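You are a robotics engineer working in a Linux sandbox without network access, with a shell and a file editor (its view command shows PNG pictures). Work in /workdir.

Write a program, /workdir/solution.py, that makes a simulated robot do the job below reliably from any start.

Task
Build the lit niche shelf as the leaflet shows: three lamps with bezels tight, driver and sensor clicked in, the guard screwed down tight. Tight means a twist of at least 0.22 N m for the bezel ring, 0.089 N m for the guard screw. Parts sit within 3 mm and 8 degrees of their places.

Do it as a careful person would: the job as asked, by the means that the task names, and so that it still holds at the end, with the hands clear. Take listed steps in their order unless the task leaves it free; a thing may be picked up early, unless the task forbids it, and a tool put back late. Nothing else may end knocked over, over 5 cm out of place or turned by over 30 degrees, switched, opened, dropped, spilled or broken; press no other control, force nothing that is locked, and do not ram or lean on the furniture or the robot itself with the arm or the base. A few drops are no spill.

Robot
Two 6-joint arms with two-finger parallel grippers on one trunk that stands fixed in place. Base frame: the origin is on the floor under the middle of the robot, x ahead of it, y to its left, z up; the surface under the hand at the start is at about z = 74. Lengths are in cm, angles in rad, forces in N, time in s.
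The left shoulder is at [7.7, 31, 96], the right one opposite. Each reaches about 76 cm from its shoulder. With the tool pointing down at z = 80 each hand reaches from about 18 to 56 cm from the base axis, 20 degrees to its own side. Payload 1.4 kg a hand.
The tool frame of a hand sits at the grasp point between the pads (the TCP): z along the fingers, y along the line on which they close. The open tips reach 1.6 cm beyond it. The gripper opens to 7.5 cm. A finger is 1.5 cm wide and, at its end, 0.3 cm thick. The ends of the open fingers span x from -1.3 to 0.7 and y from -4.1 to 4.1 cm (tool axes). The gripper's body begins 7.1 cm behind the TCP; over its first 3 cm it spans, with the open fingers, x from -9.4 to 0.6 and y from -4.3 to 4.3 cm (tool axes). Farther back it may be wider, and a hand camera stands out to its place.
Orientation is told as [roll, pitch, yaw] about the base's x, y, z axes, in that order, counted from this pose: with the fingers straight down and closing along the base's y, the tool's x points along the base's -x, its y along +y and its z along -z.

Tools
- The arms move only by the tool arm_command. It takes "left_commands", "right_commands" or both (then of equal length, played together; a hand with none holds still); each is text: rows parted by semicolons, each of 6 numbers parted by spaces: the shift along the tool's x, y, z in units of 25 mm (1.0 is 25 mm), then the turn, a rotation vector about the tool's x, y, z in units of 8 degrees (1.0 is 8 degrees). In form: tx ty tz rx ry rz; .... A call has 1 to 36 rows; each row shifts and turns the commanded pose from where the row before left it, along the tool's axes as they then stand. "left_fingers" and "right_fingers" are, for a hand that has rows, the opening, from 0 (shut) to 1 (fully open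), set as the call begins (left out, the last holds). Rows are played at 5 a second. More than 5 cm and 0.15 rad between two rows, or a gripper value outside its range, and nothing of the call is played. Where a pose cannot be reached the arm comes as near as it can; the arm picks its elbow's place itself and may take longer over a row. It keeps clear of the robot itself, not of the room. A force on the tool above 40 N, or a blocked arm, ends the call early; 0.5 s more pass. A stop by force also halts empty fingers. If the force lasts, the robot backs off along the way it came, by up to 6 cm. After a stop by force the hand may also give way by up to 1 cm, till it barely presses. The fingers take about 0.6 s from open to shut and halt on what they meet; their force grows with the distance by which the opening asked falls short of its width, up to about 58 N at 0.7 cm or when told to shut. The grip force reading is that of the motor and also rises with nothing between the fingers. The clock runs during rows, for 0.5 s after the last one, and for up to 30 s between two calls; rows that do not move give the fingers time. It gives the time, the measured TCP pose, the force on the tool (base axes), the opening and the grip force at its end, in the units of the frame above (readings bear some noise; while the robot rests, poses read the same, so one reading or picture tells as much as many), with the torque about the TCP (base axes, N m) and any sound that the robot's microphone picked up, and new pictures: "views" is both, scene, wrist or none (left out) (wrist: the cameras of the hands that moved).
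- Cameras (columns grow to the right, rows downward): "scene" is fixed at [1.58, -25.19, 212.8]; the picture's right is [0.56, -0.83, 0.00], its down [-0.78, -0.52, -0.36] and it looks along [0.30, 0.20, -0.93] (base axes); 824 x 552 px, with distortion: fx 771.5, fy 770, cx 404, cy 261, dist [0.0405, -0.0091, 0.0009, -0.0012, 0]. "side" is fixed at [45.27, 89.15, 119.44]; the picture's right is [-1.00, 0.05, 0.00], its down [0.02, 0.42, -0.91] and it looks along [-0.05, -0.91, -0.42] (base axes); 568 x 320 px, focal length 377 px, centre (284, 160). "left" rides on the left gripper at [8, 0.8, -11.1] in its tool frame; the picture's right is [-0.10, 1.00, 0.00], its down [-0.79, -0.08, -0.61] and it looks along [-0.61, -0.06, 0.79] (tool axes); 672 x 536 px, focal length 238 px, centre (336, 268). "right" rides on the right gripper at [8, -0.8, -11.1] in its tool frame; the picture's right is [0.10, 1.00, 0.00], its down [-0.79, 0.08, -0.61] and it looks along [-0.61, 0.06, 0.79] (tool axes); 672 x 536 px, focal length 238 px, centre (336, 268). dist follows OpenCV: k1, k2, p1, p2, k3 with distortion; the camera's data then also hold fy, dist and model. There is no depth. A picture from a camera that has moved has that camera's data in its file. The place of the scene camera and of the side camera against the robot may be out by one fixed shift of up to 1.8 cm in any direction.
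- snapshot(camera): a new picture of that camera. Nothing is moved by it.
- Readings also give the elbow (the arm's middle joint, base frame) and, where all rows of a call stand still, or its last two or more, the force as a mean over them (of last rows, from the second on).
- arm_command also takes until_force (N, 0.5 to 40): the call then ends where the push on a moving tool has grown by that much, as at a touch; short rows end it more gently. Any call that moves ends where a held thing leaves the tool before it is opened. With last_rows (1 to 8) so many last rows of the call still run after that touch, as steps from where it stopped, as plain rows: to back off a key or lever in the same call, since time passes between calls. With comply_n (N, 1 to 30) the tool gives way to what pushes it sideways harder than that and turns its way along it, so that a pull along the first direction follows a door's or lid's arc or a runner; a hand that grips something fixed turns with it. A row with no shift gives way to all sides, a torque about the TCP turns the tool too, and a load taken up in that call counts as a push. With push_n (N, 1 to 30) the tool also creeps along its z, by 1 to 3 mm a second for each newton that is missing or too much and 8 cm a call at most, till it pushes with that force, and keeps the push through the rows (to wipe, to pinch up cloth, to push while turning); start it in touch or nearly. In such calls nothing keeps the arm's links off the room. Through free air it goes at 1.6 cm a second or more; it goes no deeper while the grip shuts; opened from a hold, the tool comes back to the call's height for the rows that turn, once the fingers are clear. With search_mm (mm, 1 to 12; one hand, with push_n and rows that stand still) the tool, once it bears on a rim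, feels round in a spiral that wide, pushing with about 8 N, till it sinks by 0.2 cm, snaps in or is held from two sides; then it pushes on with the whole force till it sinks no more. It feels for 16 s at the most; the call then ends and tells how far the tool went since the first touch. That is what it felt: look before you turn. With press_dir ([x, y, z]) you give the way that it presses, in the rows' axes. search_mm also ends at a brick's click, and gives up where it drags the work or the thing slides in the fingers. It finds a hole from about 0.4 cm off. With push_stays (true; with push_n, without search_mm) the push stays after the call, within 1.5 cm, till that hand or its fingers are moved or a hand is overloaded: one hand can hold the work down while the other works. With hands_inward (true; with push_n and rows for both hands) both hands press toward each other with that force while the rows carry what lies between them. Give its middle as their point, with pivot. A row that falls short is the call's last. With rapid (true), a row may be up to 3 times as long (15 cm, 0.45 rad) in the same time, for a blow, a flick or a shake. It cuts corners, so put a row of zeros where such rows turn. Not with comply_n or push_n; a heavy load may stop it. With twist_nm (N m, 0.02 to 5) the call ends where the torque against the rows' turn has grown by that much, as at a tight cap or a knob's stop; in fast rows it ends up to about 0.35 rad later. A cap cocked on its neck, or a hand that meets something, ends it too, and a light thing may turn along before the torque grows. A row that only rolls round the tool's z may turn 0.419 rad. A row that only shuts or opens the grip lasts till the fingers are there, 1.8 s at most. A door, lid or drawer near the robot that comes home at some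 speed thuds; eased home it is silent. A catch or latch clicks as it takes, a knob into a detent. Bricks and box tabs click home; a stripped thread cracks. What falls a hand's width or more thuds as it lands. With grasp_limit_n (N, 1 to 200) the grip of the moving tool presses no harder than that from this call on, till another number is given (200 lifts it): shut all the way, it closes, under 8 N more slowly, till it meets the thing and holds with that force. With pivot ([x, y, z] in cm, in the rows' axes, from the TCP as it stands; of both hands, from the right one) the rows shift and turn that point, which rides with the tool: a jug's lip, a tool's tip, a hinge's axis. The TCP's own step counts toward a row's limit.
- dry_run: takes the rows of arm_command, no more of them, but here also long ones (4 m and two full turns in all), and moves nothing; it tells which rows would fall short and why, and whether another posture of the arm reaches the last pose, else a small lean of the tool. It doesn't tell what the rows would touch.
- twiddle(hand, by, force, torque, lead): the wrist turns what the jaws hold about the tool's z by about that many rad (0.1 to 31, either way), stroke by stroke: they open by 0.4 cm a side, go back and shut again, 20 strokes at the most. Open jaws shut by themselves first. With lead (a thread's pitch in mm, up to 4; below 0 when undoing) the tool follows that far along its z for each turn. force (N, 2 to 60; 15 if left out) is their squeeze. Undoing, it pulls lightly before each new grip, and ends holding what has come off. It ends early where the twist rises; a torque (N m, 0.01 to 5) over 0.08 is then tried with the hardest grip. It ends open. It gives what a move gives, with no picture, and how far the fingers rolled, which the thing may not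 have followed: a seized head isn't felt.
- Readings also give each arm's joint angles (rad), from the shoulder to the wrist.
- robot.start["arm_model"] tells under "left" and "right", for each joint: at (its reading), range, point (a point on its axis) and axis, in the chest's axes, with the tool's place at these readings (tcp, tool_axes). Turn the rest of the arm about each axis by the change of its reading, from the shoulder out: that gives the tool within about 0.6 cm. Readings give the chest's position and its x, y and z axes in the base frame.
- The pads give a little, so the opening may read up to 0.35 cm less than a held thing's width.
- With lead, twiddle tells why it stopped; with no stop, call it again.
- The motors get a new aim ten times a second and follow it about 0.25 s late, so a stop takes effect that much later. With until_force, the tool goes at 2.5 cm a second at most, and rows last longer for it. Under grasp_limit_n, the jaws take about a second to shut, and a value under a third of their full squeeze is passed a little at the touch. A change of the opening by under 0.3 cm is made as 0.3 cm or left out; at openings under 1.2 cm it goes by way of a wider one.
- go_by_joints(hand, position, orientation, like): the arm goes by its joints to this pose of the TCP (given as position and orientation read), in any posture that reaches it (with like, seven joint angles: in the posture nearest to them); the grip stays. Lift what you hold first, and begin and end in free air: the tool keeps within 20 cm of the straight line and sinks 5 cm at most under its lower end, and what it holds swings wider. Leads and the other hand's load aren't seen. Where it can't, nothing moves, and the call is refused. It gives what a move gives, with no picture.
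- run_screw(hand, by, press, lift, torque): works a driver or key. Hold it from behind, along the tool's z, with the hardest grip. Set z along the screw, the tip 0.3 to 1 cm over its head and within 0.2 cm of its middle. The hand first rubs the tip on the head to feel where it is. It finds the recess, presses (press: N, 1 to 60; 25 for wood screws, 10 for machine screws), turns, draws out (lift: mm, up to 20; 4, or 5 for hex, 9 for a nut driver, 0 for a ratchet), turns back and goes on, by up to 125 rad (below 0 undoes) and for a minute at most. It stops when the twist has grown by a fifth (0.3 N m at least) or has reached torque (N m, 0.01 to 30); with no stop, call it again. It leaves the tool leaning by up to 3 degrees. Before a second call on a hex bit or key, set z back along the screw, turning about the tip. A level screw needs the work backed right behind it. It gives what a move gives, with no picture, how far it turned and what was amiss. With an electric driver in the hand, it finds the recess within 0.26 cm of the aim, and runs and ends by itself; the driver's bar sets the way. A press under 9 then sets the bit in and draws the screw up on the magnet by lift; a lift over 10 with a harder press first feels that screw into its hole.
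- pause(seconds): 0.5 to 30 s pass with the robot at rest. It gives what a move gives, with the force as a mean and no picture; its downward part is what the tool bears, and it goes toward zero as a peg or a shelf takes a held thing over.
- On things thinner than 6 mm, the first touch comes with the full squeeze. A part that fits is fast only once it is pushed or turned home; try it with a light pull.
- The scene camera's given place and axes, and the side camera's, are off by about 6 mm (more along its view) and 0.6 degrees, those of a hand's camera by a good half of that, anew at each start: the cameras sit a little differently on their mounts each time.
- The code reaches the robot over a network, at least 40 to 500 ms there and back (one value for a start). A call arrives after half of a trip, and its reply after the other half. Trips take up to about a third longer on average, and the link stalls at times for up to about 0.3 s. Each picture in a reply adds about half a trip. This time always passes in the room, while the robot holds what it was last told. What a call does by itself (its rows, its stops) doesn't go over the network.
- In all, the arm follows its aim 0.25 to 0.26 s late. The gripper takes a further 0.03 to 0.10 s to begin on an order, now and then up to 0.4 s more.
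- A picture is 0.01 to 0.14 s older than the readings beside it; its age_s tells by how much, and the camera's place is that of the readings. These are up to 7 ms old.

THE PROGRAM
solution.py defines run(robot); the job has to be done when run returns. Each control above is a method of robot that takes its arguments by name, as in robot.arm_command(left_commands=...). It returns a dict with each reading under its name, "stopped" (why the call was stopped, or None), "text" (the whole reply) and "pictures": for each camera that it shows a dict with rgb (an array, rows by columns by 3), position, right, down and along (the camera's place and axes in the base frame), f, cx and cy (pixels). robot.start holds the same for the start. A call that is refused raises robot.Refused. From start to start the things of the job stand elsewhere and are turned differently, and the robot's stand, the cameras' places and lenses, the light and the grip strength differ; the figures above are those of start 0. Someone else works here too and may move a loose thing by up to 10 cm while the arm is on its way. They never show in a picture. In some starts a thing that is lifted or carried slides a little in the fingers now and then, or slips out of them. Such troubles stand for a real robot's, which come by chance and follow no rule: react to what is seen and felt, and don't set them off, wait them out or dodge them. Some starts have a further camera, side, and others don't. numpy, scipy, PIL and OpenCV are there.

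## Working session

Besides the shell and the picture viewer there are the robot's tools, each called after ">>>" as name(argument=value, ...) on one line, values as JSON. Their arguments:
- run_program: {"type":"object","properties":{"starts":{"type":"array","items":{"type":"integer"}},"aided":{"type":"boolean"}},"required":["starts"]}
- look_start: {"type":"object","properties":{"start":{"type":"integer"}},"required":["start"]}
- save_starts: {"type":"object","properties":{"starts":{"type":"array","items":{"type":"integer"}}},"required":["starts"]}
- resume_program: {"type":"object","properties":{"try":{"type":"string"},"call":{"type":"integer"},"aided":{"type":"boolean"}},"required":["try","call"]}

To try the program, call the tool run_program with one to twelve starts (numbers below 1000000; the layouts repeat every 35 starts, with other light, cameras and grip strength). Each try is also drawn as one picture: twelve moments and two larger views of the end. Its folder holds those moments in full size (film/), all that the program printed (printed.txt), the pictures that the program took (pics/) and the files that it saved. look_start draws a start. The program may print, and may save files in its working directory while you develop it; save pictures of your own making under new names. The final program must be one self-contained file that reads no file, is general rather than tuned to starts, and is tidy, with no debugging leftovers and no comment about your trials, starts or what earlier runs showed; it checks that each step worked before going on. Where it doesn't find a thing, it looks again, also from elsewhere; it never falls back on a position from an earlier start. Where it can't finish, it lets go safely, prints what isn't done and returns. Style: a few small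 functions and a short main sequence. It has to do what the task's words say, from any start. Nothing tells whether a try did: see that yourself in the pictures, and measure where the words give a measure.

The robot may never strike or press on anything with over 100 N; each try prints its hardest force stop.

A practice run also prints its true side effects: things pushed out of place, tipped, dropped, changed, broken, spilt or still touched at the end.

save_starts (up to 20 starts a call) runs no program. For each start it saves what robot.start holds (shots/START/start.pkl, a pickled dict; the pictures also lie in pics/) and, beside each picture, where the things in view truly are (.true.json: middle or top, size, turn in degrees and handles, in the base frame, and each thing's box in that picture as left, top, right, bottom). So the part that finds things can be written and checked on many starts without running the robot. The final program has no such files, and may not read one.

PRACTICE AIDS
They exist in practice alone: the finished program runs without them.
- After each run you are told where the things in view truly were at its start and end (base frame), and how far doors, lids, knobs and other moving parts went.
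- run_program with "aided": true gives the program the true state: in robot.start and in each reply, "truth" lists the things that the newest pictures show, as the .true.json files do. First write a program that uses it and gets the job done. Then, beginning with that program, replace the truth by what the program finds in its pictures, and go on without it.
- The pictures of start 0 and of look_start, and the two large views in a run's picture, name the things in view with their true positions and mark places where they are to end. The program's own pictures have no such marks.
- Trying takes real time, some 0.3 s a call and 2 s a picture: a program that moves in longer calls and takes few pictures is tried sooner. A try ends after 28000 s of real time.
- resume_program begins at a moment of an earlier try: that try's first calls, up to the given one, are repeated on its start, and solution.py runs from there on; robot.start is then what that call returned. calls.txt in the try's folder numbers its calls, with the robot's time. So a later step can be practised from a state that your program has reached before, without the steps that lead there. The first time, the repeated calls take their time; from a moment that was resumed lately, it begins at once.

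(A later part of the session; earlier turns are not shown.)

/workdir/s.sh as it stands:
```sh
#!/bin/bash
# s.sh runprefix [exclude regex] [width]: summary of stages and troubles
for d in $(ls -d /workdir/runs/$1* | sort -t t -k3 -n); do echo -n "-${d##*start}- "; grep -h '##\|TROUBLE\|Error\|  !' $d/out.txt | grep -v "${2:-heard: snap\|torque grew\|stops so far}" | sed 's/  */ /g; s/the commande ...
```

```bash
cd /workdir && ./s.sh 041 'heard: snap\|torque grew\|stops so far\|try: persist\|except Trouble\|raise ' 120 | cut -c1-260; grep -h '===== end' runs/041*/out.txt; grep -h '===== shelf' runs/041*/out.txt | head -12
```

```text
-0- shelf:97 housing0:86 
 93 TROUBLE the lamp housing is not where it was
housing1:98 housing2:68 module0:61 module1:71 
 258 TROUBLE the light module does not go in
module2:254 diffuser0:69 diffuser1:65 diffuser2:118 ring0:61 
 459 ! 1235.1 right [' the held thing left the tool; ']
 466 ! 1255.8 right [' the held thing left the tool; ']
 471 ! 1271.6 right [' the held thing left the tool; ']
 477 ! 1287.2 right [' the held thing left the tool; ']
 482 ! 1300.9 right [' the held thing left the tool; ']
 489 ! 1320.5 right [' the held thing left the tool; ']
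 504 ! 1356.4 right [' the held thing left the tool; ']
 510 ! 1374.6 right [' the held thing left the tool; ']
 514 TROUBLE the bezel ring does not get tight
 529 ! 1426.3 right [' the held thing left the tool; ']
 536 ! 1446.3 right [' the held thing left the tool; ']
 541 ! 1461.0 right [' the held thing left the tool; ']
 548 ! 1478.4 right [' the held thing left the tool; ']
 554 ! 1493.8 right [' the held thing left the tool; ']
 561 ! 1513.5 right [' the held thing left the tool; ']
 567 ! 1529.3 right [' the held thing left the tool; ']
 574 ! 1550.0 right [' the held thing left the tool; ']
 581 ! 1568.9 right [' the held thing left the tool; ']
 589 ! 1588.4 right [' the held thing left the tool; ']
 596 ! 1608.1 right [' the held thing left the tool; ']
 601 ! 1623.1 right [' the held thing left the tool; ']
 616 ! 1659.5 right [' the held thing left the tool; ']
 622 ! 1676.8 right [' the held thing left the tool; ']
 630 ! 1697.2 right [' the held thing left the tool; ']
 637 ! 1717.3 right [' the held thing left the tool; ']
 650 ! 1749.1 right [' the held thing left the tool; ']
 656 ! 1766.6 right [' the held thing left the tool; ']
 661 ! 1781.2 right [' the held thing left the tool; ']
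 667 ! 1797.0 right [' the held thing left the tool; ']
 672 ! 1811.5 right [' the held thing left the tool; ']
 678 ! 1829.8 right [' the held thing left the tool; ']
 680 TROUBLE the shelf is not where it was
 700 fasten FAILED the shelf is not where it was
ring1:60 
 760 ! 2068.5 right [' the held thing left the tool; ']
 768 ! 2091.1 right [' the held thing left the tool; ']
 775 ! 2109.7 right [' the held thing left the tool; ']
 780 ! 2123.3 right [' the held thing left the tool; ']
 786 ! 2138.9 right [' the held thing left the tool; ']
 791 ! 2153.5 right [' the held thing left the tool; ']
 796 ! 2167.3 right [' the held thing left the tool; ']
 802 ! 2182.5 right [' the held thing left the tool; ']
 807 ! 2196.2 right [' the held thing left the tool; ']
 812 ! 2210.1 right [' the held thing left the tool; ']
 818 ! 2224.4 right [' the held thing left the tool; ']
 823 ! 2238.5 right [' the held thing left the tool; ']
 825 TROUBLE the bezel ring does not get tight
 840 ! 2288.9 right [' the held thing left the tool; ']
 845 ! 2302.9 right [' the held thing left the tool; ']
 852 ! 2322.7 right [' the held thing left the tool; ']
 858 ! 2338.7 right [' the held thing left the tool; ']
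 863 ! 2353.1 right [' the held thing left the tool; ']
 869 ! 2369.3 right [' the held thing left the tool; ']
 875 ! 2383.9 right [' the held thing left the tool; ']
 880 ! 2398.1 right [' the held thing left the tool; ']
 885 ! 2410.6 right [' the held thing left the tool; ']
 891 ! 2424.4 right [' the held thing left the tool; ']
 896 ! 2437.5 right [' the held thing left the tool; ']
 901 ! 2451.1 right [' the held thing left the tool; ']
 907 ! 2466.0 right [' the held thing left the tool; ']
 912 ! 2479.4 right [' the held thing left the tool; ']
 917 ! 2492.7 right [' the held thing left the tool; ']
 923 ! 2507.4 right [' the held thing left the tool; ']
 928 ! 2520.7 right [' the held thing left the tool; ']
 933 ! 2534.2 right [' the held thing left the tool; ']
 939 ! 2549.8 right [' the held thing left the tool; ']
 944 ! 2564.8 right [' the held thing left the tool; ']
 951 ! 2585.1 right [' the held thing left the tool; ']
 958 ! 2603.5 right [' the held thing left the tool; ']
 963 ! 2617.5 right [' the held thing left the tool; ']
 968 ! 2631.9 right [' the held thing left the tool; ']
 974 ! 2646.9 right [' the held thing left the tool; ']
 985 ! 2673.5 right [' the held thing left the tool; ']
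 990 TROUBLE the bezel ring does not get tight
 996 fasten FAILED the bezel ring does not get tight
ring2:61 
1096 ! 2967.9 left [' the held thing left the tool; ']
1103 ! 2986.2 left [' the held thing left the tool; ']
1110 ! 3004.5 left [' the held thing left the tool; ']
1118 ! 3025.5 left [' the held thing left the tool; ']
1123 ! 3039.0 left [' the held thing left the tool; ']
1130 ! 3057.7 left [' the held thing left the tool; ']
1138 ! 3077.4 left [' the held thing left the tool; ']
1148 ! 3104.0 left [' the held thing left the tool; ']
1150 TROUBLE the shelf is not where it was
1181 ! 3196.7 left [' the held thing left the tool; ']
1188 ! 3216.7 left [' the held thing left the tool; ']
1193 ! 3230.7 left [' the held thing left the tool; ']
1199 ! 3246.2 left [' the held thing left the tool; ']
1215 ! 3290.1 left [' the held thing left the tool; ']
1220 ! 3305.0 left [' the held thing left the tool; ']
1225 ! 3320.2 left [' the held thing left the tool; ']
1231 ! 3335.5 left [' the held thing left the tool; ']
1241 ! 3363.4 left [' the held thing left the tool; ']
1247 ! 3377.7 left [' the held thing left the tool; ']
1252 ! 3391.8 left [' the held thing left the tool; ']
1257 ! 3405.3 left [' the held thing left the tool; ']
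1263 ! 3419.6 left [' the held thing left the tool; ']
1270 ! 3437.9 left [' the held thing left the tool; ']
1275 ! 3450.9 left [' the held thing left the tool; ']
1282 ! 3467.9 left [' the held thing left the tool; ']
1287 ! 3481.6 left [' the held thing left the tool; ']
1292 ! 3494.0 left [' the held thing left the tool; ']
1299 ! 3511.0 left [' the held thing left the tool; ']
1304 ! 3523.5 left [' the held thing left the tool; ']
1309 ! 3535.7 left [' the held thing left the tool; ']
1316 ! 3552.2 left [' the held thing left the tool; ']
1323 ! 3569.8 left [' the held thing left the tool; ']
1329 ! 3585.3 left [' the held thing left the tool; ']
1335 ! 3599.6 left [' the held thing left the tool; ']
1340 ! 3613.3 left [' the held thing left the tool; ']
1342 TROUBLE the bezel ring does not get tight
1362 fasten FAILED the bezel ring does not get tight
1463 TROUBLE no loose touch sensor is in sight
sensor0:386 fasten:23 
-7- shelf:92 housing0:66 housing1:67 housing2:62 module0:64 module1:63 module2:60 
 218 TROUBLE the diffuser is not where it was
diffuser0:126 diffuser1:67 
 312 TROUBLE the diffuser has moved in the fingers
diffuser2:118 ring0:62 fasten:160 ring1:58 
 495 ! 1252.7 left [' the held thing left the tool; ']
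 500 ! 1269.2 left [' the held thing left the tool; ']
 509 TROUBLE the shelf is not where it was
 540 ! 1370.4 left [' the held thing left the tool; ']
 547 ! 1388.3 left [' the held thing left the tool; ']
 553 ! 1405.3 left [' the held thing left the tool; ']
 555 TROUBLE the shelf is not where it was
 575 fasten FAILED the shelf is not where it was
ring2:58 
 638 ! 1647.3 left [' the held thing left the tool; ']
 654 ! 1684.7 left [' the held thing left the tool; ']
 661 ! 1704.6 left [' the held thing left the tool; ']
 667 ! 1720.0 left [' the held thing left the tool; ']
 680 ! 1748.1 left [' the held thing left the tool; ']
 687 ! 1765.0 left [' the held thing left the tool; ']
 692 ! 1779.5 left [' the held thing left the tool; ']
 703 ! 1805.5 left [' the held thing left the tool; ']
 708 TROUBLE the fingers did not get the bezel ring
 739 ! 1903.3 left [' the held thing left the tool; ']
 752 ! 1933.3 left [' the held thing left the tool; ']
 758 ! 1947.5 left [' the held thing left the tool; ']
 770 ! 1972.9 left [' the held thing left the tool; ']
 777 ! 1990.9 left [' the held thing left the tool; ']
 783 ! 2006.0 left [' the held thing left the tool; ']
 788 TROUBLE the fingers did not get the bezel ring
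 808 fasten FAILED the fingers did not get the bezel ring
 914 TROUBLE no loose touch sensor is in sight
 998 TROUBLE no loose touch sensor is in sight
1088 TROUBLE no loose touch sensor is in sight
1094 sensor0 FAILED no loose touch sensor is in sight
-11- shelf:95 driver0:67 fasten:22 guard0:72 screw0:196 
 237 ! 586.9 right [' the force on the tool passed its limit at 40 N (the readings are from after the stop); ']
 267 ! 651.2 right [' the force on the tool passed its limit at 40 N (the readings are from after the stop); ']
 273 ! 663.4 right [' the force on the tool passed its limit at 40 N (the readings are from after the stop); ']
 308 ! 741.1 right [' the force on the tool passed its limit at 40 N (the readings are from after the stop); ']
 339 TROUBLE the shelf is not where it was
 415 TROUBLE the fingers did not get the guard screw
 421 fasten FAILED the fingers did not get the guard screw
 438 TROUBLE the fingers met something beside the guard screw
 479 TROUBLE the guard screw is not where it was
 513 TROUBLE the guard screw is not where it was
 519 screw1 FAILED the guard screw is not where it was
-13- shelf:88 driver0:74 fasten:33 guard0:71 
 144 ! 396.4 right [' the force on the tool passed its limit at 40 N (the readings are from after the stop); ']
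 144 TROUBLE the right arm was stopped:  the force on the tool passed its limit at 40 N (the readings are from after the
 145 ! 397.6 right ['right REACH: row 1 (row 1: joint 4 at its end (1 is at the shoulder); short by 2.4 cm and 0.105 rad
 148 ! 403.6 right [' the force on the tool passed its limit at 40 N (the readings are from after the stop); ']
 148 TROUBLE in recovery the right arm was stopped:  the force on the tool passed its limit at 40 N (the readings are fr
 149 ! 404.7 right ['right REACH: row 1 (row 1: joint 4 at its end (1 is at the shoulder); short by 2.6 cm and 0.105 rad
 152 ! 411.0 right ['the right forearm leant on something, up to 34 N', 'hardest press of base, trunk or arm so far: 31 
 152 TROUBLE in recovery the right arm was stopped:  the arm was blocked (forearm on something outside); 
 153 ! 412.2 right ['right REACH: row 1 (row 1: joint 4 at its end (1 is at the shoulder); short by 2.5 cm and 0.122 rad
 155 ! 415.5 right ['hardest press of base, trunk or arm so far: 31 N']
 156 ! 418.3 right ['the right forearm leant on something, up to 13 N', 'hardest press of base, trunk or arm so far: 31 
 156 TROUBLE in recovery the right arm was stopped:  the arm was blocked (forearm on something outside); 
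 157 ! 419.6 right ['right REACH: row 1 (row 1: joint 4 at its end (1 is at the shoulder); short by 1.2 cm and 0.07 rad)
 157 TROUBLE the right arm was stopped: out of reach
 158 ! 420.7 right ['right REACH: row 1 (row 1: joint 4 at its end (1 is at the shoulder); short by 1.2 cm and 0.017 rad
 160 ! 424.0 right ['hardest press of base, trunk or arm so far: 31 N']
 161 ! 426.8 right ['the right forearm leant on something, up to 13 N', 'hardest press of base, trunk or arm so far: 31 
 161 TROUBLE in recovery the right arm was stopped:  the arm was blocked (forearm on something outside); 
 162 ! 428.0 right ['right REACH: row 1 (row 1: joint 4 at its end (1 is at the shoulder); short by 1.1 cm and 0.035 rad
 164 ! 431.2 right ['hardest press of base, trunk or arm so far: 31 N']
 165 ! 434.1 right ['the right forearm leant on something, up to 34 N', 'hardest press of base, trunk or arm so far: 31 
 165 TROUBLE in recovery the right arm was stopped:  the arm was blocked (forearm on something outside); 
 166 ! 435.3 right ['right REACH: row 1 (row 1: joint 4 at its end (1 is at the shoulder); short by 2.3 cm and 0.122 rad
 168 ! 438.5 right ['hardest press of base, trunk or arm so far: 31 N']
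 169 ! 441.5 right ['the right forearm leant on something, up to 34 N', 'hardest press of base, trunk or arm so far: 31 
 169 TROUBLE in recovery the right arm was stopped:  the arm was blocked (forearm on something outside); 
 170 ! 442.6 right ['right REACH: row 1 (row 1: joint 4 at its end (1 is at the shoulder); short by 0.8 cm and 0.122 rad
 170 TROUBLE the right arm was stopped: out of reach
 171 ! 443.8 right ['right REACH: row 1 (row 1: joint 4 at its end (1 is at the shoulder); short by 2.4 cm and 0.122 rad
 173 ! 447.0 right ['hardest press of base, trunk or arm so far: 31 N']
 174 ! 450.0 right ['the right forearm leant on something, up to 35 N', 'hardest press of base, trunk or arm so far: 32 
 174 TROUBLE in recovery the right arm was stopped:  the arm was blocked (forearm on something outside); 
 175 ! 451.2 right ['right REACH: row 1 (row 1: joint 4 at its end (1 is at the shoulder); short by 2.3 cm and 0.122 rad
 177 ! 454.3 right ['hardest press of base, trunk or arm so far: 32 N']
 178 ! 457.3 right ['the right forearm leant on something, up to 36 N', 'hardest press of base, trunk or arm so far: 33 
 178 TROUBLE in recovery the right arm was stopped:  the arm was blocked (forearm on something outside); 
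 179 ! 458.4 right ['right REACH: row 1 (row 1: joint 4 at its end (1 is at the shoulder); short by 2.2 cm and 0.122 rad
 181 ! 461.6 right ['hardest press of base, trunk or arm so far: 33 N']
 182 ! 464.6 right ['the right forearm leant on something, up to 36 N', 'hardest press of base, trunk or arm so far: 33 
 182 TROUBLE in recovery the right arm was stopped:  the arm was blocked (forearm on something outside); 
 182 screw0 FAILED the right arm was stopped: out of reach
 183 ! 465.8 right ['right REACH: row 1 (row 1: joint 4 at its end (1 is at the shoulder); short by 0.8 cm and 0.105 rad
 183 TROUBLE the right arm was stopped: out of reach
 184 ! 466.9 right ['right REACH: row 1 (row 1: joint 4 at its end (1 is at the shoulder); short by 2.4 cm and 0.122 rad
 186 ! 470.1 right ['hardest press of base, trunk or arm so far: 33 N']
 187 ! 473.1 right ['the right forearm leant on something, up to 35 N', 'hardest press of base, trunk or arm so far: 33 
 187 TROUBLE in recovery the right arm was stopped:  the arm was blocked (forearm on something outside); 
 188 ! 474.2 right ['right REACH: row 1 (row 1: joint 4 at its end (1 is at the shoulder); short by 2.3 cm and 0.122 rad
 190 ! 477.5 right ['hardest press of base, trunk or arm so far: 33 N']
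 191 ! 480.5 right ['the right forearm leant on something, up to 42 N', 'hardest press of base, trunk or arm so far: 39 
 191 TROUBLE in recovery the right arm was stopped:  the arm was blocked (forearm on something outside); 
 192 ! 481.7 right ['right REACH: row 1 (row 1: joint 4 at its end (1 is at the shoulder); short by 2.6 cm and 0.105 rad
 194 ! 485.0 right ['hardest press of base, trunk or arm so far: 39 N']
 195 ! 487.9 right ['the right forearm leant on something, up to 43 N', 'hardest press of base, trunk or arm so far: 41 
 195 TROUBLE in recovery the right arm was stopped:  the arm was blocked (forearm on something outside); 
 196 ! 489.2 right ['right REACH: row 1 (row 1: joint 4 at its end (1 is at the shoulder); short by 0.9 cm and 0.105 rad
< truncated lines 226-231 >
...short by 2.5 cm and 0.105 rad
 203 ! 500.9 right ['hardest press of base, trunk or arm so far: 41 N']
 204 ! 503.9 right ['the right forearm leant on something, up to 37 N', 'hardest press of base, trunk or arm so far: 41 
 204 TROUBLE in recovery the right arm was stopped:  the arm was blocked (forearm on something outside); 
 205 ! 505.0 right ['right REACH: row 1 (row 1: joint 4 at its end (1 is at the shoulder); short by 2.3 cm and 0.122 rad
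 207 ! 508.3 right ['hardest press of base, trunk or arm so far: 41 N']
 208 ! 511.3 right ['the right forearm leant on something, up to 38 N', 'hardest press of base, trunk or arm so far: 41 
 208 TROUBLE in recovery the right arm was stopped:  the arm was blocked (forearm on something outside); 
 209 ! 512.6 right ['right REACH: row 1 (row 1: joint 4 at its end (1 is at the shoulder); short by 0.8 cm and 0.105 rad
 209 TROUBLE the right arm was stopped: out of reach
 210 ! 513.8 right ['right REACH: row 1 (row 1: joint 4 at its end (1 is at the shoulder); short by 2.4 cm and 0.122 rad
 212 ! 517.1 right ['hardest press of base, trunk or arm so far: 41 N']
 213 ! 520.1 right ['the right forearm leant on something, up to 36 N', 'hardest press of base, trunk or arm so far: 41 
 213 TROUBLE in recovery the right arm was stopped:  the arm was blocked (forearm on something outside); 
 214 ! 521.3 right ['right REACH: row 1 (row 1: joint 4 at its end (1 is at the shoulder); short by 2.3 cm and 0.122 rad
 216 ! 524.5 right ['hardest press of base, trunk or arm so far: 41 N']
 217 ! 527.6 right ['the right forearm leant on something, up to 35 N', 'hardest press of base, trunk or arm so far: 41 
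 217 TROUBLE in recovery the right arm was stopped:  the arm was blocked (forearm on something outside); 
 218 ! 528.8 right ['right REACH: row 1 (row 1: joint 4 at its end (1 is at the shoulder); short by 2.4 cm and 0.122 rad
 220 ! 532.0 right ['hardest press of base, trunk or arm so far: 41 N']
 221 ! 535.0 right ['the right forearm leant on something, up to 36 N', 'hardest press of base, trunk or arm so far: 41 
 221 TROUBLE in recovery the right arm was stopped:  the arm was blocked (forearm on something outside); 
 221 screw1 FAILED the right arm was stopped: out of reach
 222 ! 536.2 right ['right REACH: row 1 (row 1: joint 4 at its end (1 is at the shoulder); short by 0.9 cm and 0.105 rad
-15- shelf:92 driver0:61 fasten:27 guard0:60 
 128 TROUBLE the fingers met something beside the guard screw
screw0:196 
 305 TROUBLE the fingers did not get the guard screw
 376 TROUBLE the fingers did not get the guard screw
 382 fasten FAILED the fingers did not get the guard screw
 411 TROUBLE the fingers met something beside the guard screw
 669 TROUBLE the guard screw can't be taken the right way up
 929 TROUBLE the guard screw can't be taken the right way up
 935 screw1 FAILED the guard screw can't be taken the right way up
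-16- shelf:83 housing0:55 
 85 ! 215.2 left [' the held thing left the tool; ']
 85 TROUBLE the left arm was stopped:  the held thing left the tool; 
housing1:93 housing2:56 module0:58 module1:72 module2:70 diffuser0:65 diffuser1:67 
 296 TROUBLE the shelf is not where it was
diffuser2:183 ring0:144 
 446 ! 1138.3 left [' the held thing left the tool; ']
 453 ! 1156.4 left [' the held thing left the tool; ']
 458 ! 1168.5 left [' the held thing left the tool; ']
 465 ! 1184.9 left [' the held thing left the tool; ']
 470 ! 1196.5 left [' the held thing left the tool; ']
 475 ! 1207.3 left [' the held thing left the tool; ']
 481 ! 1221.1 left [' the held thing left the tool; ']
 486 ! 1232.7 left [' the held thing left the tool; ']
 491 ! 1244.2 left [' the held thing left the tool; ']
 498 ! 1260.0 left [' the held thing left the tool; ']
 504 ! 1274.7 left [' the held thing left the tool; ']
 509 ! 1287.8 left [' the held thing left the tool; ']
 517 ! 1306.2 left [' the held thing left the tool; ']
 521 TROUBLE the bezel ring does not get tight
 551 ! 1394.7 left [' the held thing left the tool; ']
 558 ! 1413.6 left [' the held thing left the tool; ']
 563 ! 1427.3 left [' the held thing left the tool; ']
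 570 ! 1443.2 left [' the held thing left the tool; ']
 577 ! 1461.5 left [' the held thing left the tool; ']
 579 ! 1465.0 left ["left REACH: row 8 (row 8: the arm would meet the robot's body; short by 0.1 cm and 0.07 rad)"]
 584 ! 1476.9 left [' the held thing left the tool; ']
 587 ! 1481.4 left ["left REACH: row 6 (row 6: the arm would meet the robot's body; short by 0.2 cm and 0.087 rad)"]
 588 ! 1483.0 left ["left REACH: row 4 (row 4: the arm would meet the robot's body; short by 0.6 cm and 0.122 rad)"]
 589 ! 1484.3 left ["left REACH: row 3 (row 3: the arm would meet the robot's body; short by 0.2 cm and 0.07 rad)"]
 595 ! 1493.0 left ["left REACH: row 1 (row 1: the arm would meet the robot's body; short by 0.4 cm and 0.035 rad)"]
 600 ! 1504.8 left [' the held thing left the tool; ']
 602 ! 1507.6 left ["left REACH: row 4 (row 4: the arm would meet the robot's body; short by 0.1 cm and 0.07 rad)"]
 603 ! 1509.0 left ["left REACH: row 3 (row 3: the arm would meet the robot's body; short by 0.3 cm and 0.122 rad)"]
 604 ! 1510.4 left ["left REACH: row 3 (row 3: the arm would meet the robot's body; short by 0.3 cm and 0.07 rad)"]
 606 TROUBLE the fingers did not get the bezel ring
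 612 fasten FAILED the fingers did not get the bezel ring
 657 ! 1639.4 right ["right REACH: row 1 (row 1: the arm would meet the robot's body; short by 0.3 cm and 0.07 rad)"]
 657 TROUBLE the right arm was stopped: out of reach
 658 ! 1640.4 right ["right REACH: row 1 (row 1: the arm would meet the robot's body; short by 0.8 cm and 0.052 rad)"]
 696 TROUBLE the bezel ring is not where it was
ring1:295 
IndexError: index 0 is out of bounds for axis 0 with size 0
-17- shelf:83 
 57 TROUBLE the lamp housing is not where it was
housing0:96 housing1:68 housing2:54 module0:58 module1:61 module2:80 diffuser0:65 diffuser1:62 diffuser2:104 ring0:65 
 388 ! 1000.3 right [' the held thing left the tool; ']
 395 ! 1018.0 right [' the held thing left the tool; ']
 397 TROUBLE the shelf is not where it was
 426 ! 1102.7 right [' the held thing left the tool; ']
 433 ! 1119.1 right [' the held thing left the tool; ']
 440 ! 1134.8 right [' the held thing left the tool; ']
 448 ! 1155.2 right [' the held thing left the tool; ']
 454 ! 1172.1 right [' the held thing left the tool; ']
 460 ! 1189.2 right [' the held thing left the tool; ']
 466 ! 1204.7 right [' the held thing left the tool; ']
 471 ! 1218.3 right [' the held thing left the tool; ']
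 476 ! 1232.5 right [' the held thing left the tool; ']
 484 ! 1253.5 right [' the held thing left the tool; ']
 490 ! 1271.1 right [' the held thing left the tool; ']
 496 ! 1286.0 right [' the held thing left the tool; ']
 502 ! 1299.7 right [' the held thing left the tool; ']
 508 ! 1314.6 right [' the held thing left the tool; ']
 513 ! 1327.2 right [' the held thing left the tool; ']
 520 ! 1343.2 right [' the held thing left the tool; ']
 526 ! 1358.6 right [' the held thing left the tool; ']
 531 ! 1371.1 right [' the held thing left the tool; ']
 537 ! 1384.5 right [' the held thing left the tool; ']
 542 ! 1397.8 right [' the held thing left the tool; ']
 547 ! 1411.1 right [' the held thing left the tool; ']
 553 ! 1425.6 right [' the held thing left the tool; ']
 559 ! 1441.4 right [' the held thing left the tool; ']
 564 ! 1454.5 right [' the held thing left the tool; ']
 570 ! 1469.9 right [' the held thing left the tool; ']
 577 ! 1489.0 right [' the held thing left the tool; ']
 582 ! 1501.9 right [' the held thing left the tool; ']
 588 ! 1517.7 right [' the held thing left the tool; ']
 592 TROUBLE the bezel ring does not get tight
 613 fasten FAILED the bezel ring does not get tight
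ring1:63 
 680 ! 1790.0 right [' the held thing left the tool; ']
 687 ! 1811.1 right [' the held thing left the tool; ']
 692 TROUBLE the fingers did not get the bezel ring
 756 ! 1991.8 right [' the held thing left the tool; ']
 762 ! 2007.0 right [' the held thing left the tool; ']
 775 ! 2038.6 right [' the held thing left the tool; ']
 780 ! 2052.1 right [' the held thing left the tool; ']
 785 ! 2065.4 right [' the held thing left the tool; ']
 798 ! 2098.9 right [' the held thing left the tool; ']
 810 ! 2128.1 right [' the held thing left the tool; ']
 815 ! 2141.2 right [' the held thing left the tool; ']
 826 ! 2169.9 right [' the held thing left the tool; ']
 832 ! 2185.2 right [' the held thing left the tool; ']
 845 ! 2215.9 right [' the held thing left the tool; ']
 851 ! 2232.5 right [' the held thing left the tool; ']
 857 ! 2248.8 right [' the held thing left the tool; ']
 863 ! 2263.2 right [' the held thing left the tool; ']
 868 ! 2276.0 right [' the held thing left the tool; ']
 885 ! 2319.8 right [' the held thing left the tool; ']
 887 TROUBLE the bezel ring does not get tight
 893 fasten FAILED the bezel ring does not get tight
ring2:54 
IndexError: index 0 is out of bounds for axis 0 with size 0
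-19- shelf:86 driver0:70 fasten:23 
 101 ! 263.2 right [' the held thing left the tool; ']
 101 TROUBLE the right arm was stopped:  the held thing left the tool; 
guard0:114 
 154 TROUBLE the fingers did not get the guard screw
 183 TROUBLE the fingers met something beside the guard screw
screw0:240 
 343 ! 851.5 left ['heard: pop']
 344 ! 853.3 left [' the held thing left the tool; ']
 345 ! 855.6 left ['heard: thud, thud']
 346 TROUBLE the fingers did not get the guard screw
 352 TROUBLE in recovery the shelf is not in sight
 353 TROUBLE in recovery the shelf is not in sight
 354 TROUBLE in recovery the shelf is not in sight
 356 TROUBLE the shelf is not where it was
 362 TROUBLE in recovery the shelf is not in sight
 363 TROUBLE in recovery the shelf is not in sight
 364 TROUBLE in recovery the shelf is not in sight
 364 fasten FAILED the shelf is not where it was
 467 TROUBLE the fingers did not get the guard screw
 473 TROUBLE in recovery the shelf is not in sight
 474 TROUBLE in recovery the shelf is not in sight
 475 TROUBLE in recovery the shelf is not in sight
 537 TROUBLE the fingers did not get the guard screw
 543 TROUBLE in recovery the shelf is not in sight
 544 TROUBLE in recovery the shelf is not in sight
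 545 TROUBLE in recovery the shelf is not in sight
 606 TROUBLE the fingers did not get the guard screw
 612 TROUBLE in recovery the shelf is not in sight
 613 TROUBLE in recovery the shelf is not in sight
 614 TROUBLE in recovery the shelf is not in sight
 614 screw1 FAILED the fingers did not get the guard screw
-20- shelf:142 driver0:95 fasten:31 guard0:60 screw0:150 
 362 TROUBLE the guard screw is not where it was
 521 TROUBLE the guard screw is not where it was
 527 fasten FAILED the guard screw is not where it was
 560 TROUBLE the guard screw is not where it was
 575 TROUBLE the guard screw is not where it was
 613 TROUBLE the guard screw is not where it was
 619 screw1 FAILED the guard screw is not where it was
-22- shelf:80 housing0:59 housing1:64 housing2:64 module0:84 module1:57 module2:53 diffuser0:57 diffuser1:64 
 338 TROUBLE the diffuser can't be taken the right way up
 422 TROUBLE the diffuser can't be taken the right way up
 506 TROUBLE the diffuser can't be taken the right way up
 512 diffuser2 FAILED the diffuser can't be taken the right way up
ring0:52 
 577 ! 1594.2 right [' the held thing left the tool; ']
fasten:174 ring1:63 
 665 ! 1840.0 left [' the held thing left the tool; ']
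 671 ! 1855.6 left [' the held thing left the tool; ']
 676 ! 1869.2 left [' the held thing left the tool; ']
 682 ! 1884.5 left [' the held thing left the tool; ']
 687 ! 1900.4 left [' the held thing left the tool; ']
 694 ! 1919.8 left [' the held thing left the tool; ']
 696 TROUBLE the shelf is not where it was
 730 ! 2017.0 right [' the held thing left the tool; ']
 736 ! 2031.2 right [' the held thing left the tool; ']
 738 TROUBLE the shelf is not where it was
 758 fasten FAILED the shelf is not where it was
 771 TROUBLE the fingers met something beside the touch sensor
 878 TROUBLE no loose touch sensor is in sight
 964 TROUBLE no loose touch sensor is in sight
 970 sensor0 FAILED no loose touch sensor is in sight
-24-  26 TROUBLE the bezel ring is not where it was
shelf:157 housing0:58 housing1:65 housing2:59 
 210 TROUBLE the light module does not go in
 231 ! 592.6 left ['heard: thud, thud, thud']
 231 TROUBLE the fingers did not get the light module
module0:282 
 315 TROUBLE the light module does not go in
module1:242 
 398 TROUBLE no loose light module is in sight
 448 TROUBLE no loose light module is in sight
 498 TROUBLE no loose light module is in sight
 504 module2 FAILED no loose light module is in sight
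diffuser0:97 diffuser1:62 ring0:53 
 635 TROUBLE the shelf is not where it was
 665 ! 1734.0 left [' the held thing left the tool; ']
 672 ! 1750.8 left [' the held thing left the tool; ']
 677 ! 1762.7 left [' the held thing left the tool; ']
 684 ! 1778.8 left [' the held thing left the tool; ']
 689 ! 1791.3 left [' the held thing left the tool; ']
 694 ! 1804.2 left [' the held thing left the tool; ']
 700 ! 1818.3 left [' the held thing left the tool; ']
 707 ! 1838.8 left [' the held thing left the tool; ']
 713 ! 1857.7 left [' the held thing left the tool; ']
 715 TROUBLE the shelf is not where it was
 735 fasten FAILED the shelf is not where it was
ring1:64 
1264 TROUBLE the bezel ring does not get tight
fasten:1129 sensor0:137 
1479 ! 3264.4 left [' the arm was blocked (hand on something outside); ']
1479 TROUBLE the left arm was stopped:  the arm was blocked (hand on something outside); 
1498 ! 3302.3 left [' the arm was blocked (hand on something outside); ']
1498 TROUBLE the left arm was stopped:  the arm was blocked (hand on something outside); 
1504 fasten FAILED the left arm was stopped:  the arm was blocked (hand on something outside); 
-34- shelf:136 driver0:183 fasten:20 
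 260 TROUBLE the driver guard can't be taken the right way up
 392 TROUBLE the driver guard can't be taken the right way up
 524 TROUBLE the driver guard can't be taken the right way up
 544 guard0 FAILED the driver guard can't be taken the right way up
1531 ===== end at 4083 04:23:06 cpu 168
 519 ===== end at 1256 02:43:59 cpu 56
 935 ===== end at 2332 02:50:47 cpu 167
 614 ===== end at 1488 02:37:55 cpu 91
 619 ===== end at 1468 02:49:05 cpu 59
 970 ===== end at 2596 03:00:36 cpu 211
1504 ===== end at 3313 03:53:29 cpu 191
1094 ===== end at 2721 03:13:59 cpu 182
  17 ===== shelf at 45 02:14:03 cpu 3
  17 ===== shelf at 44 02:14:43 cpu 3
  17 ===== shelf at 47 02:14:45 cpu 3
  17 ===== shelf at 42 02:14:41 cpu 3
  17 ===== shelf at 41 02:14:00 cpu 3
  17 ===== shelf at 43 02:14:03 cpu 3
  17 ===== shelf at 44 02:14:23 cpu 3
  17 ===== shelf at 42 02:14:23 cpu 3
  17 ===== shelf at 43 02:14:02 cpu 3
  17 ===== shelf at 41 02:14:20 cpu 3
  17 ===== shelf at 42 02:14:44 cpu 3
  17 ===== shelf at 40 02:14:20 cpu 3
```

```bash
cd /workdir && ls && wc -l src/*
```

```text
b.sh
base0.py
body.pkl
build.py
cal1.py
cal2.py
crop.py
data.py
debug.py
dev.py
e1.py
e2.py
ed.py
edge0.py
fing.py
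fing2.py
kin.pkl
kin0.py
kv.py
lag.py
layouts.pkl
mk.py
mock.py
mont.py
o.sh
pics
pv.py
runs
s.sh
shots
solution.py
src
src_036
src_039
src_040
src_old
start0
stiff.py
sv.py
t1.py
t10.py
t11.py
t12.py
t13.py
t14.py
t15.py
t16.py
t17.py
t18.py
t19.py
t2.py
t20.py
t21.py
t22.py
t23.py
t24.py
t25.py
t26.py
t27.py
t28.py
t29.py
t3.py
t30.py
t31.py
t32.py
t33.py
t34.py
t35.py
t36.py
t37.py
t38.py
t39.py
t4.py
t40.py
t41.py
t42.py
t43.py
t44.py
t45.py
t46.py
t47.py
t48.py
t49.py
t5.py
t50.py
t51.py
t52.py
t53.py
t54.py
t55.py
t56.py
t57.py
t58.py
t59.py
t6.py
t60.py
t61.py
t62.py
t7.py
t8.py
t9.py
truth.py
v
vis0.py
x1.py
x10.py
x11.py
x12.py
x13.py
x14.py
x2.py
x3.py
x4.py
x5.py
x6.py
x7.py
x8.py
x9.py
x9base.py
xcommon.py
y0.py
y1.py
y2.py
y3.py
y4.py
  181 src/a_geom.py
  183 src/b_vision.py
  200 src/c_models.py
  237 src/d_arm.py
  150 src/e_scene.py
  175 src/f_rig.py
  166 src/g_parts.py
  123 src/h_plan.py
  394 src/i_skills.py
  137 src/j_main.py
 1946 total
```

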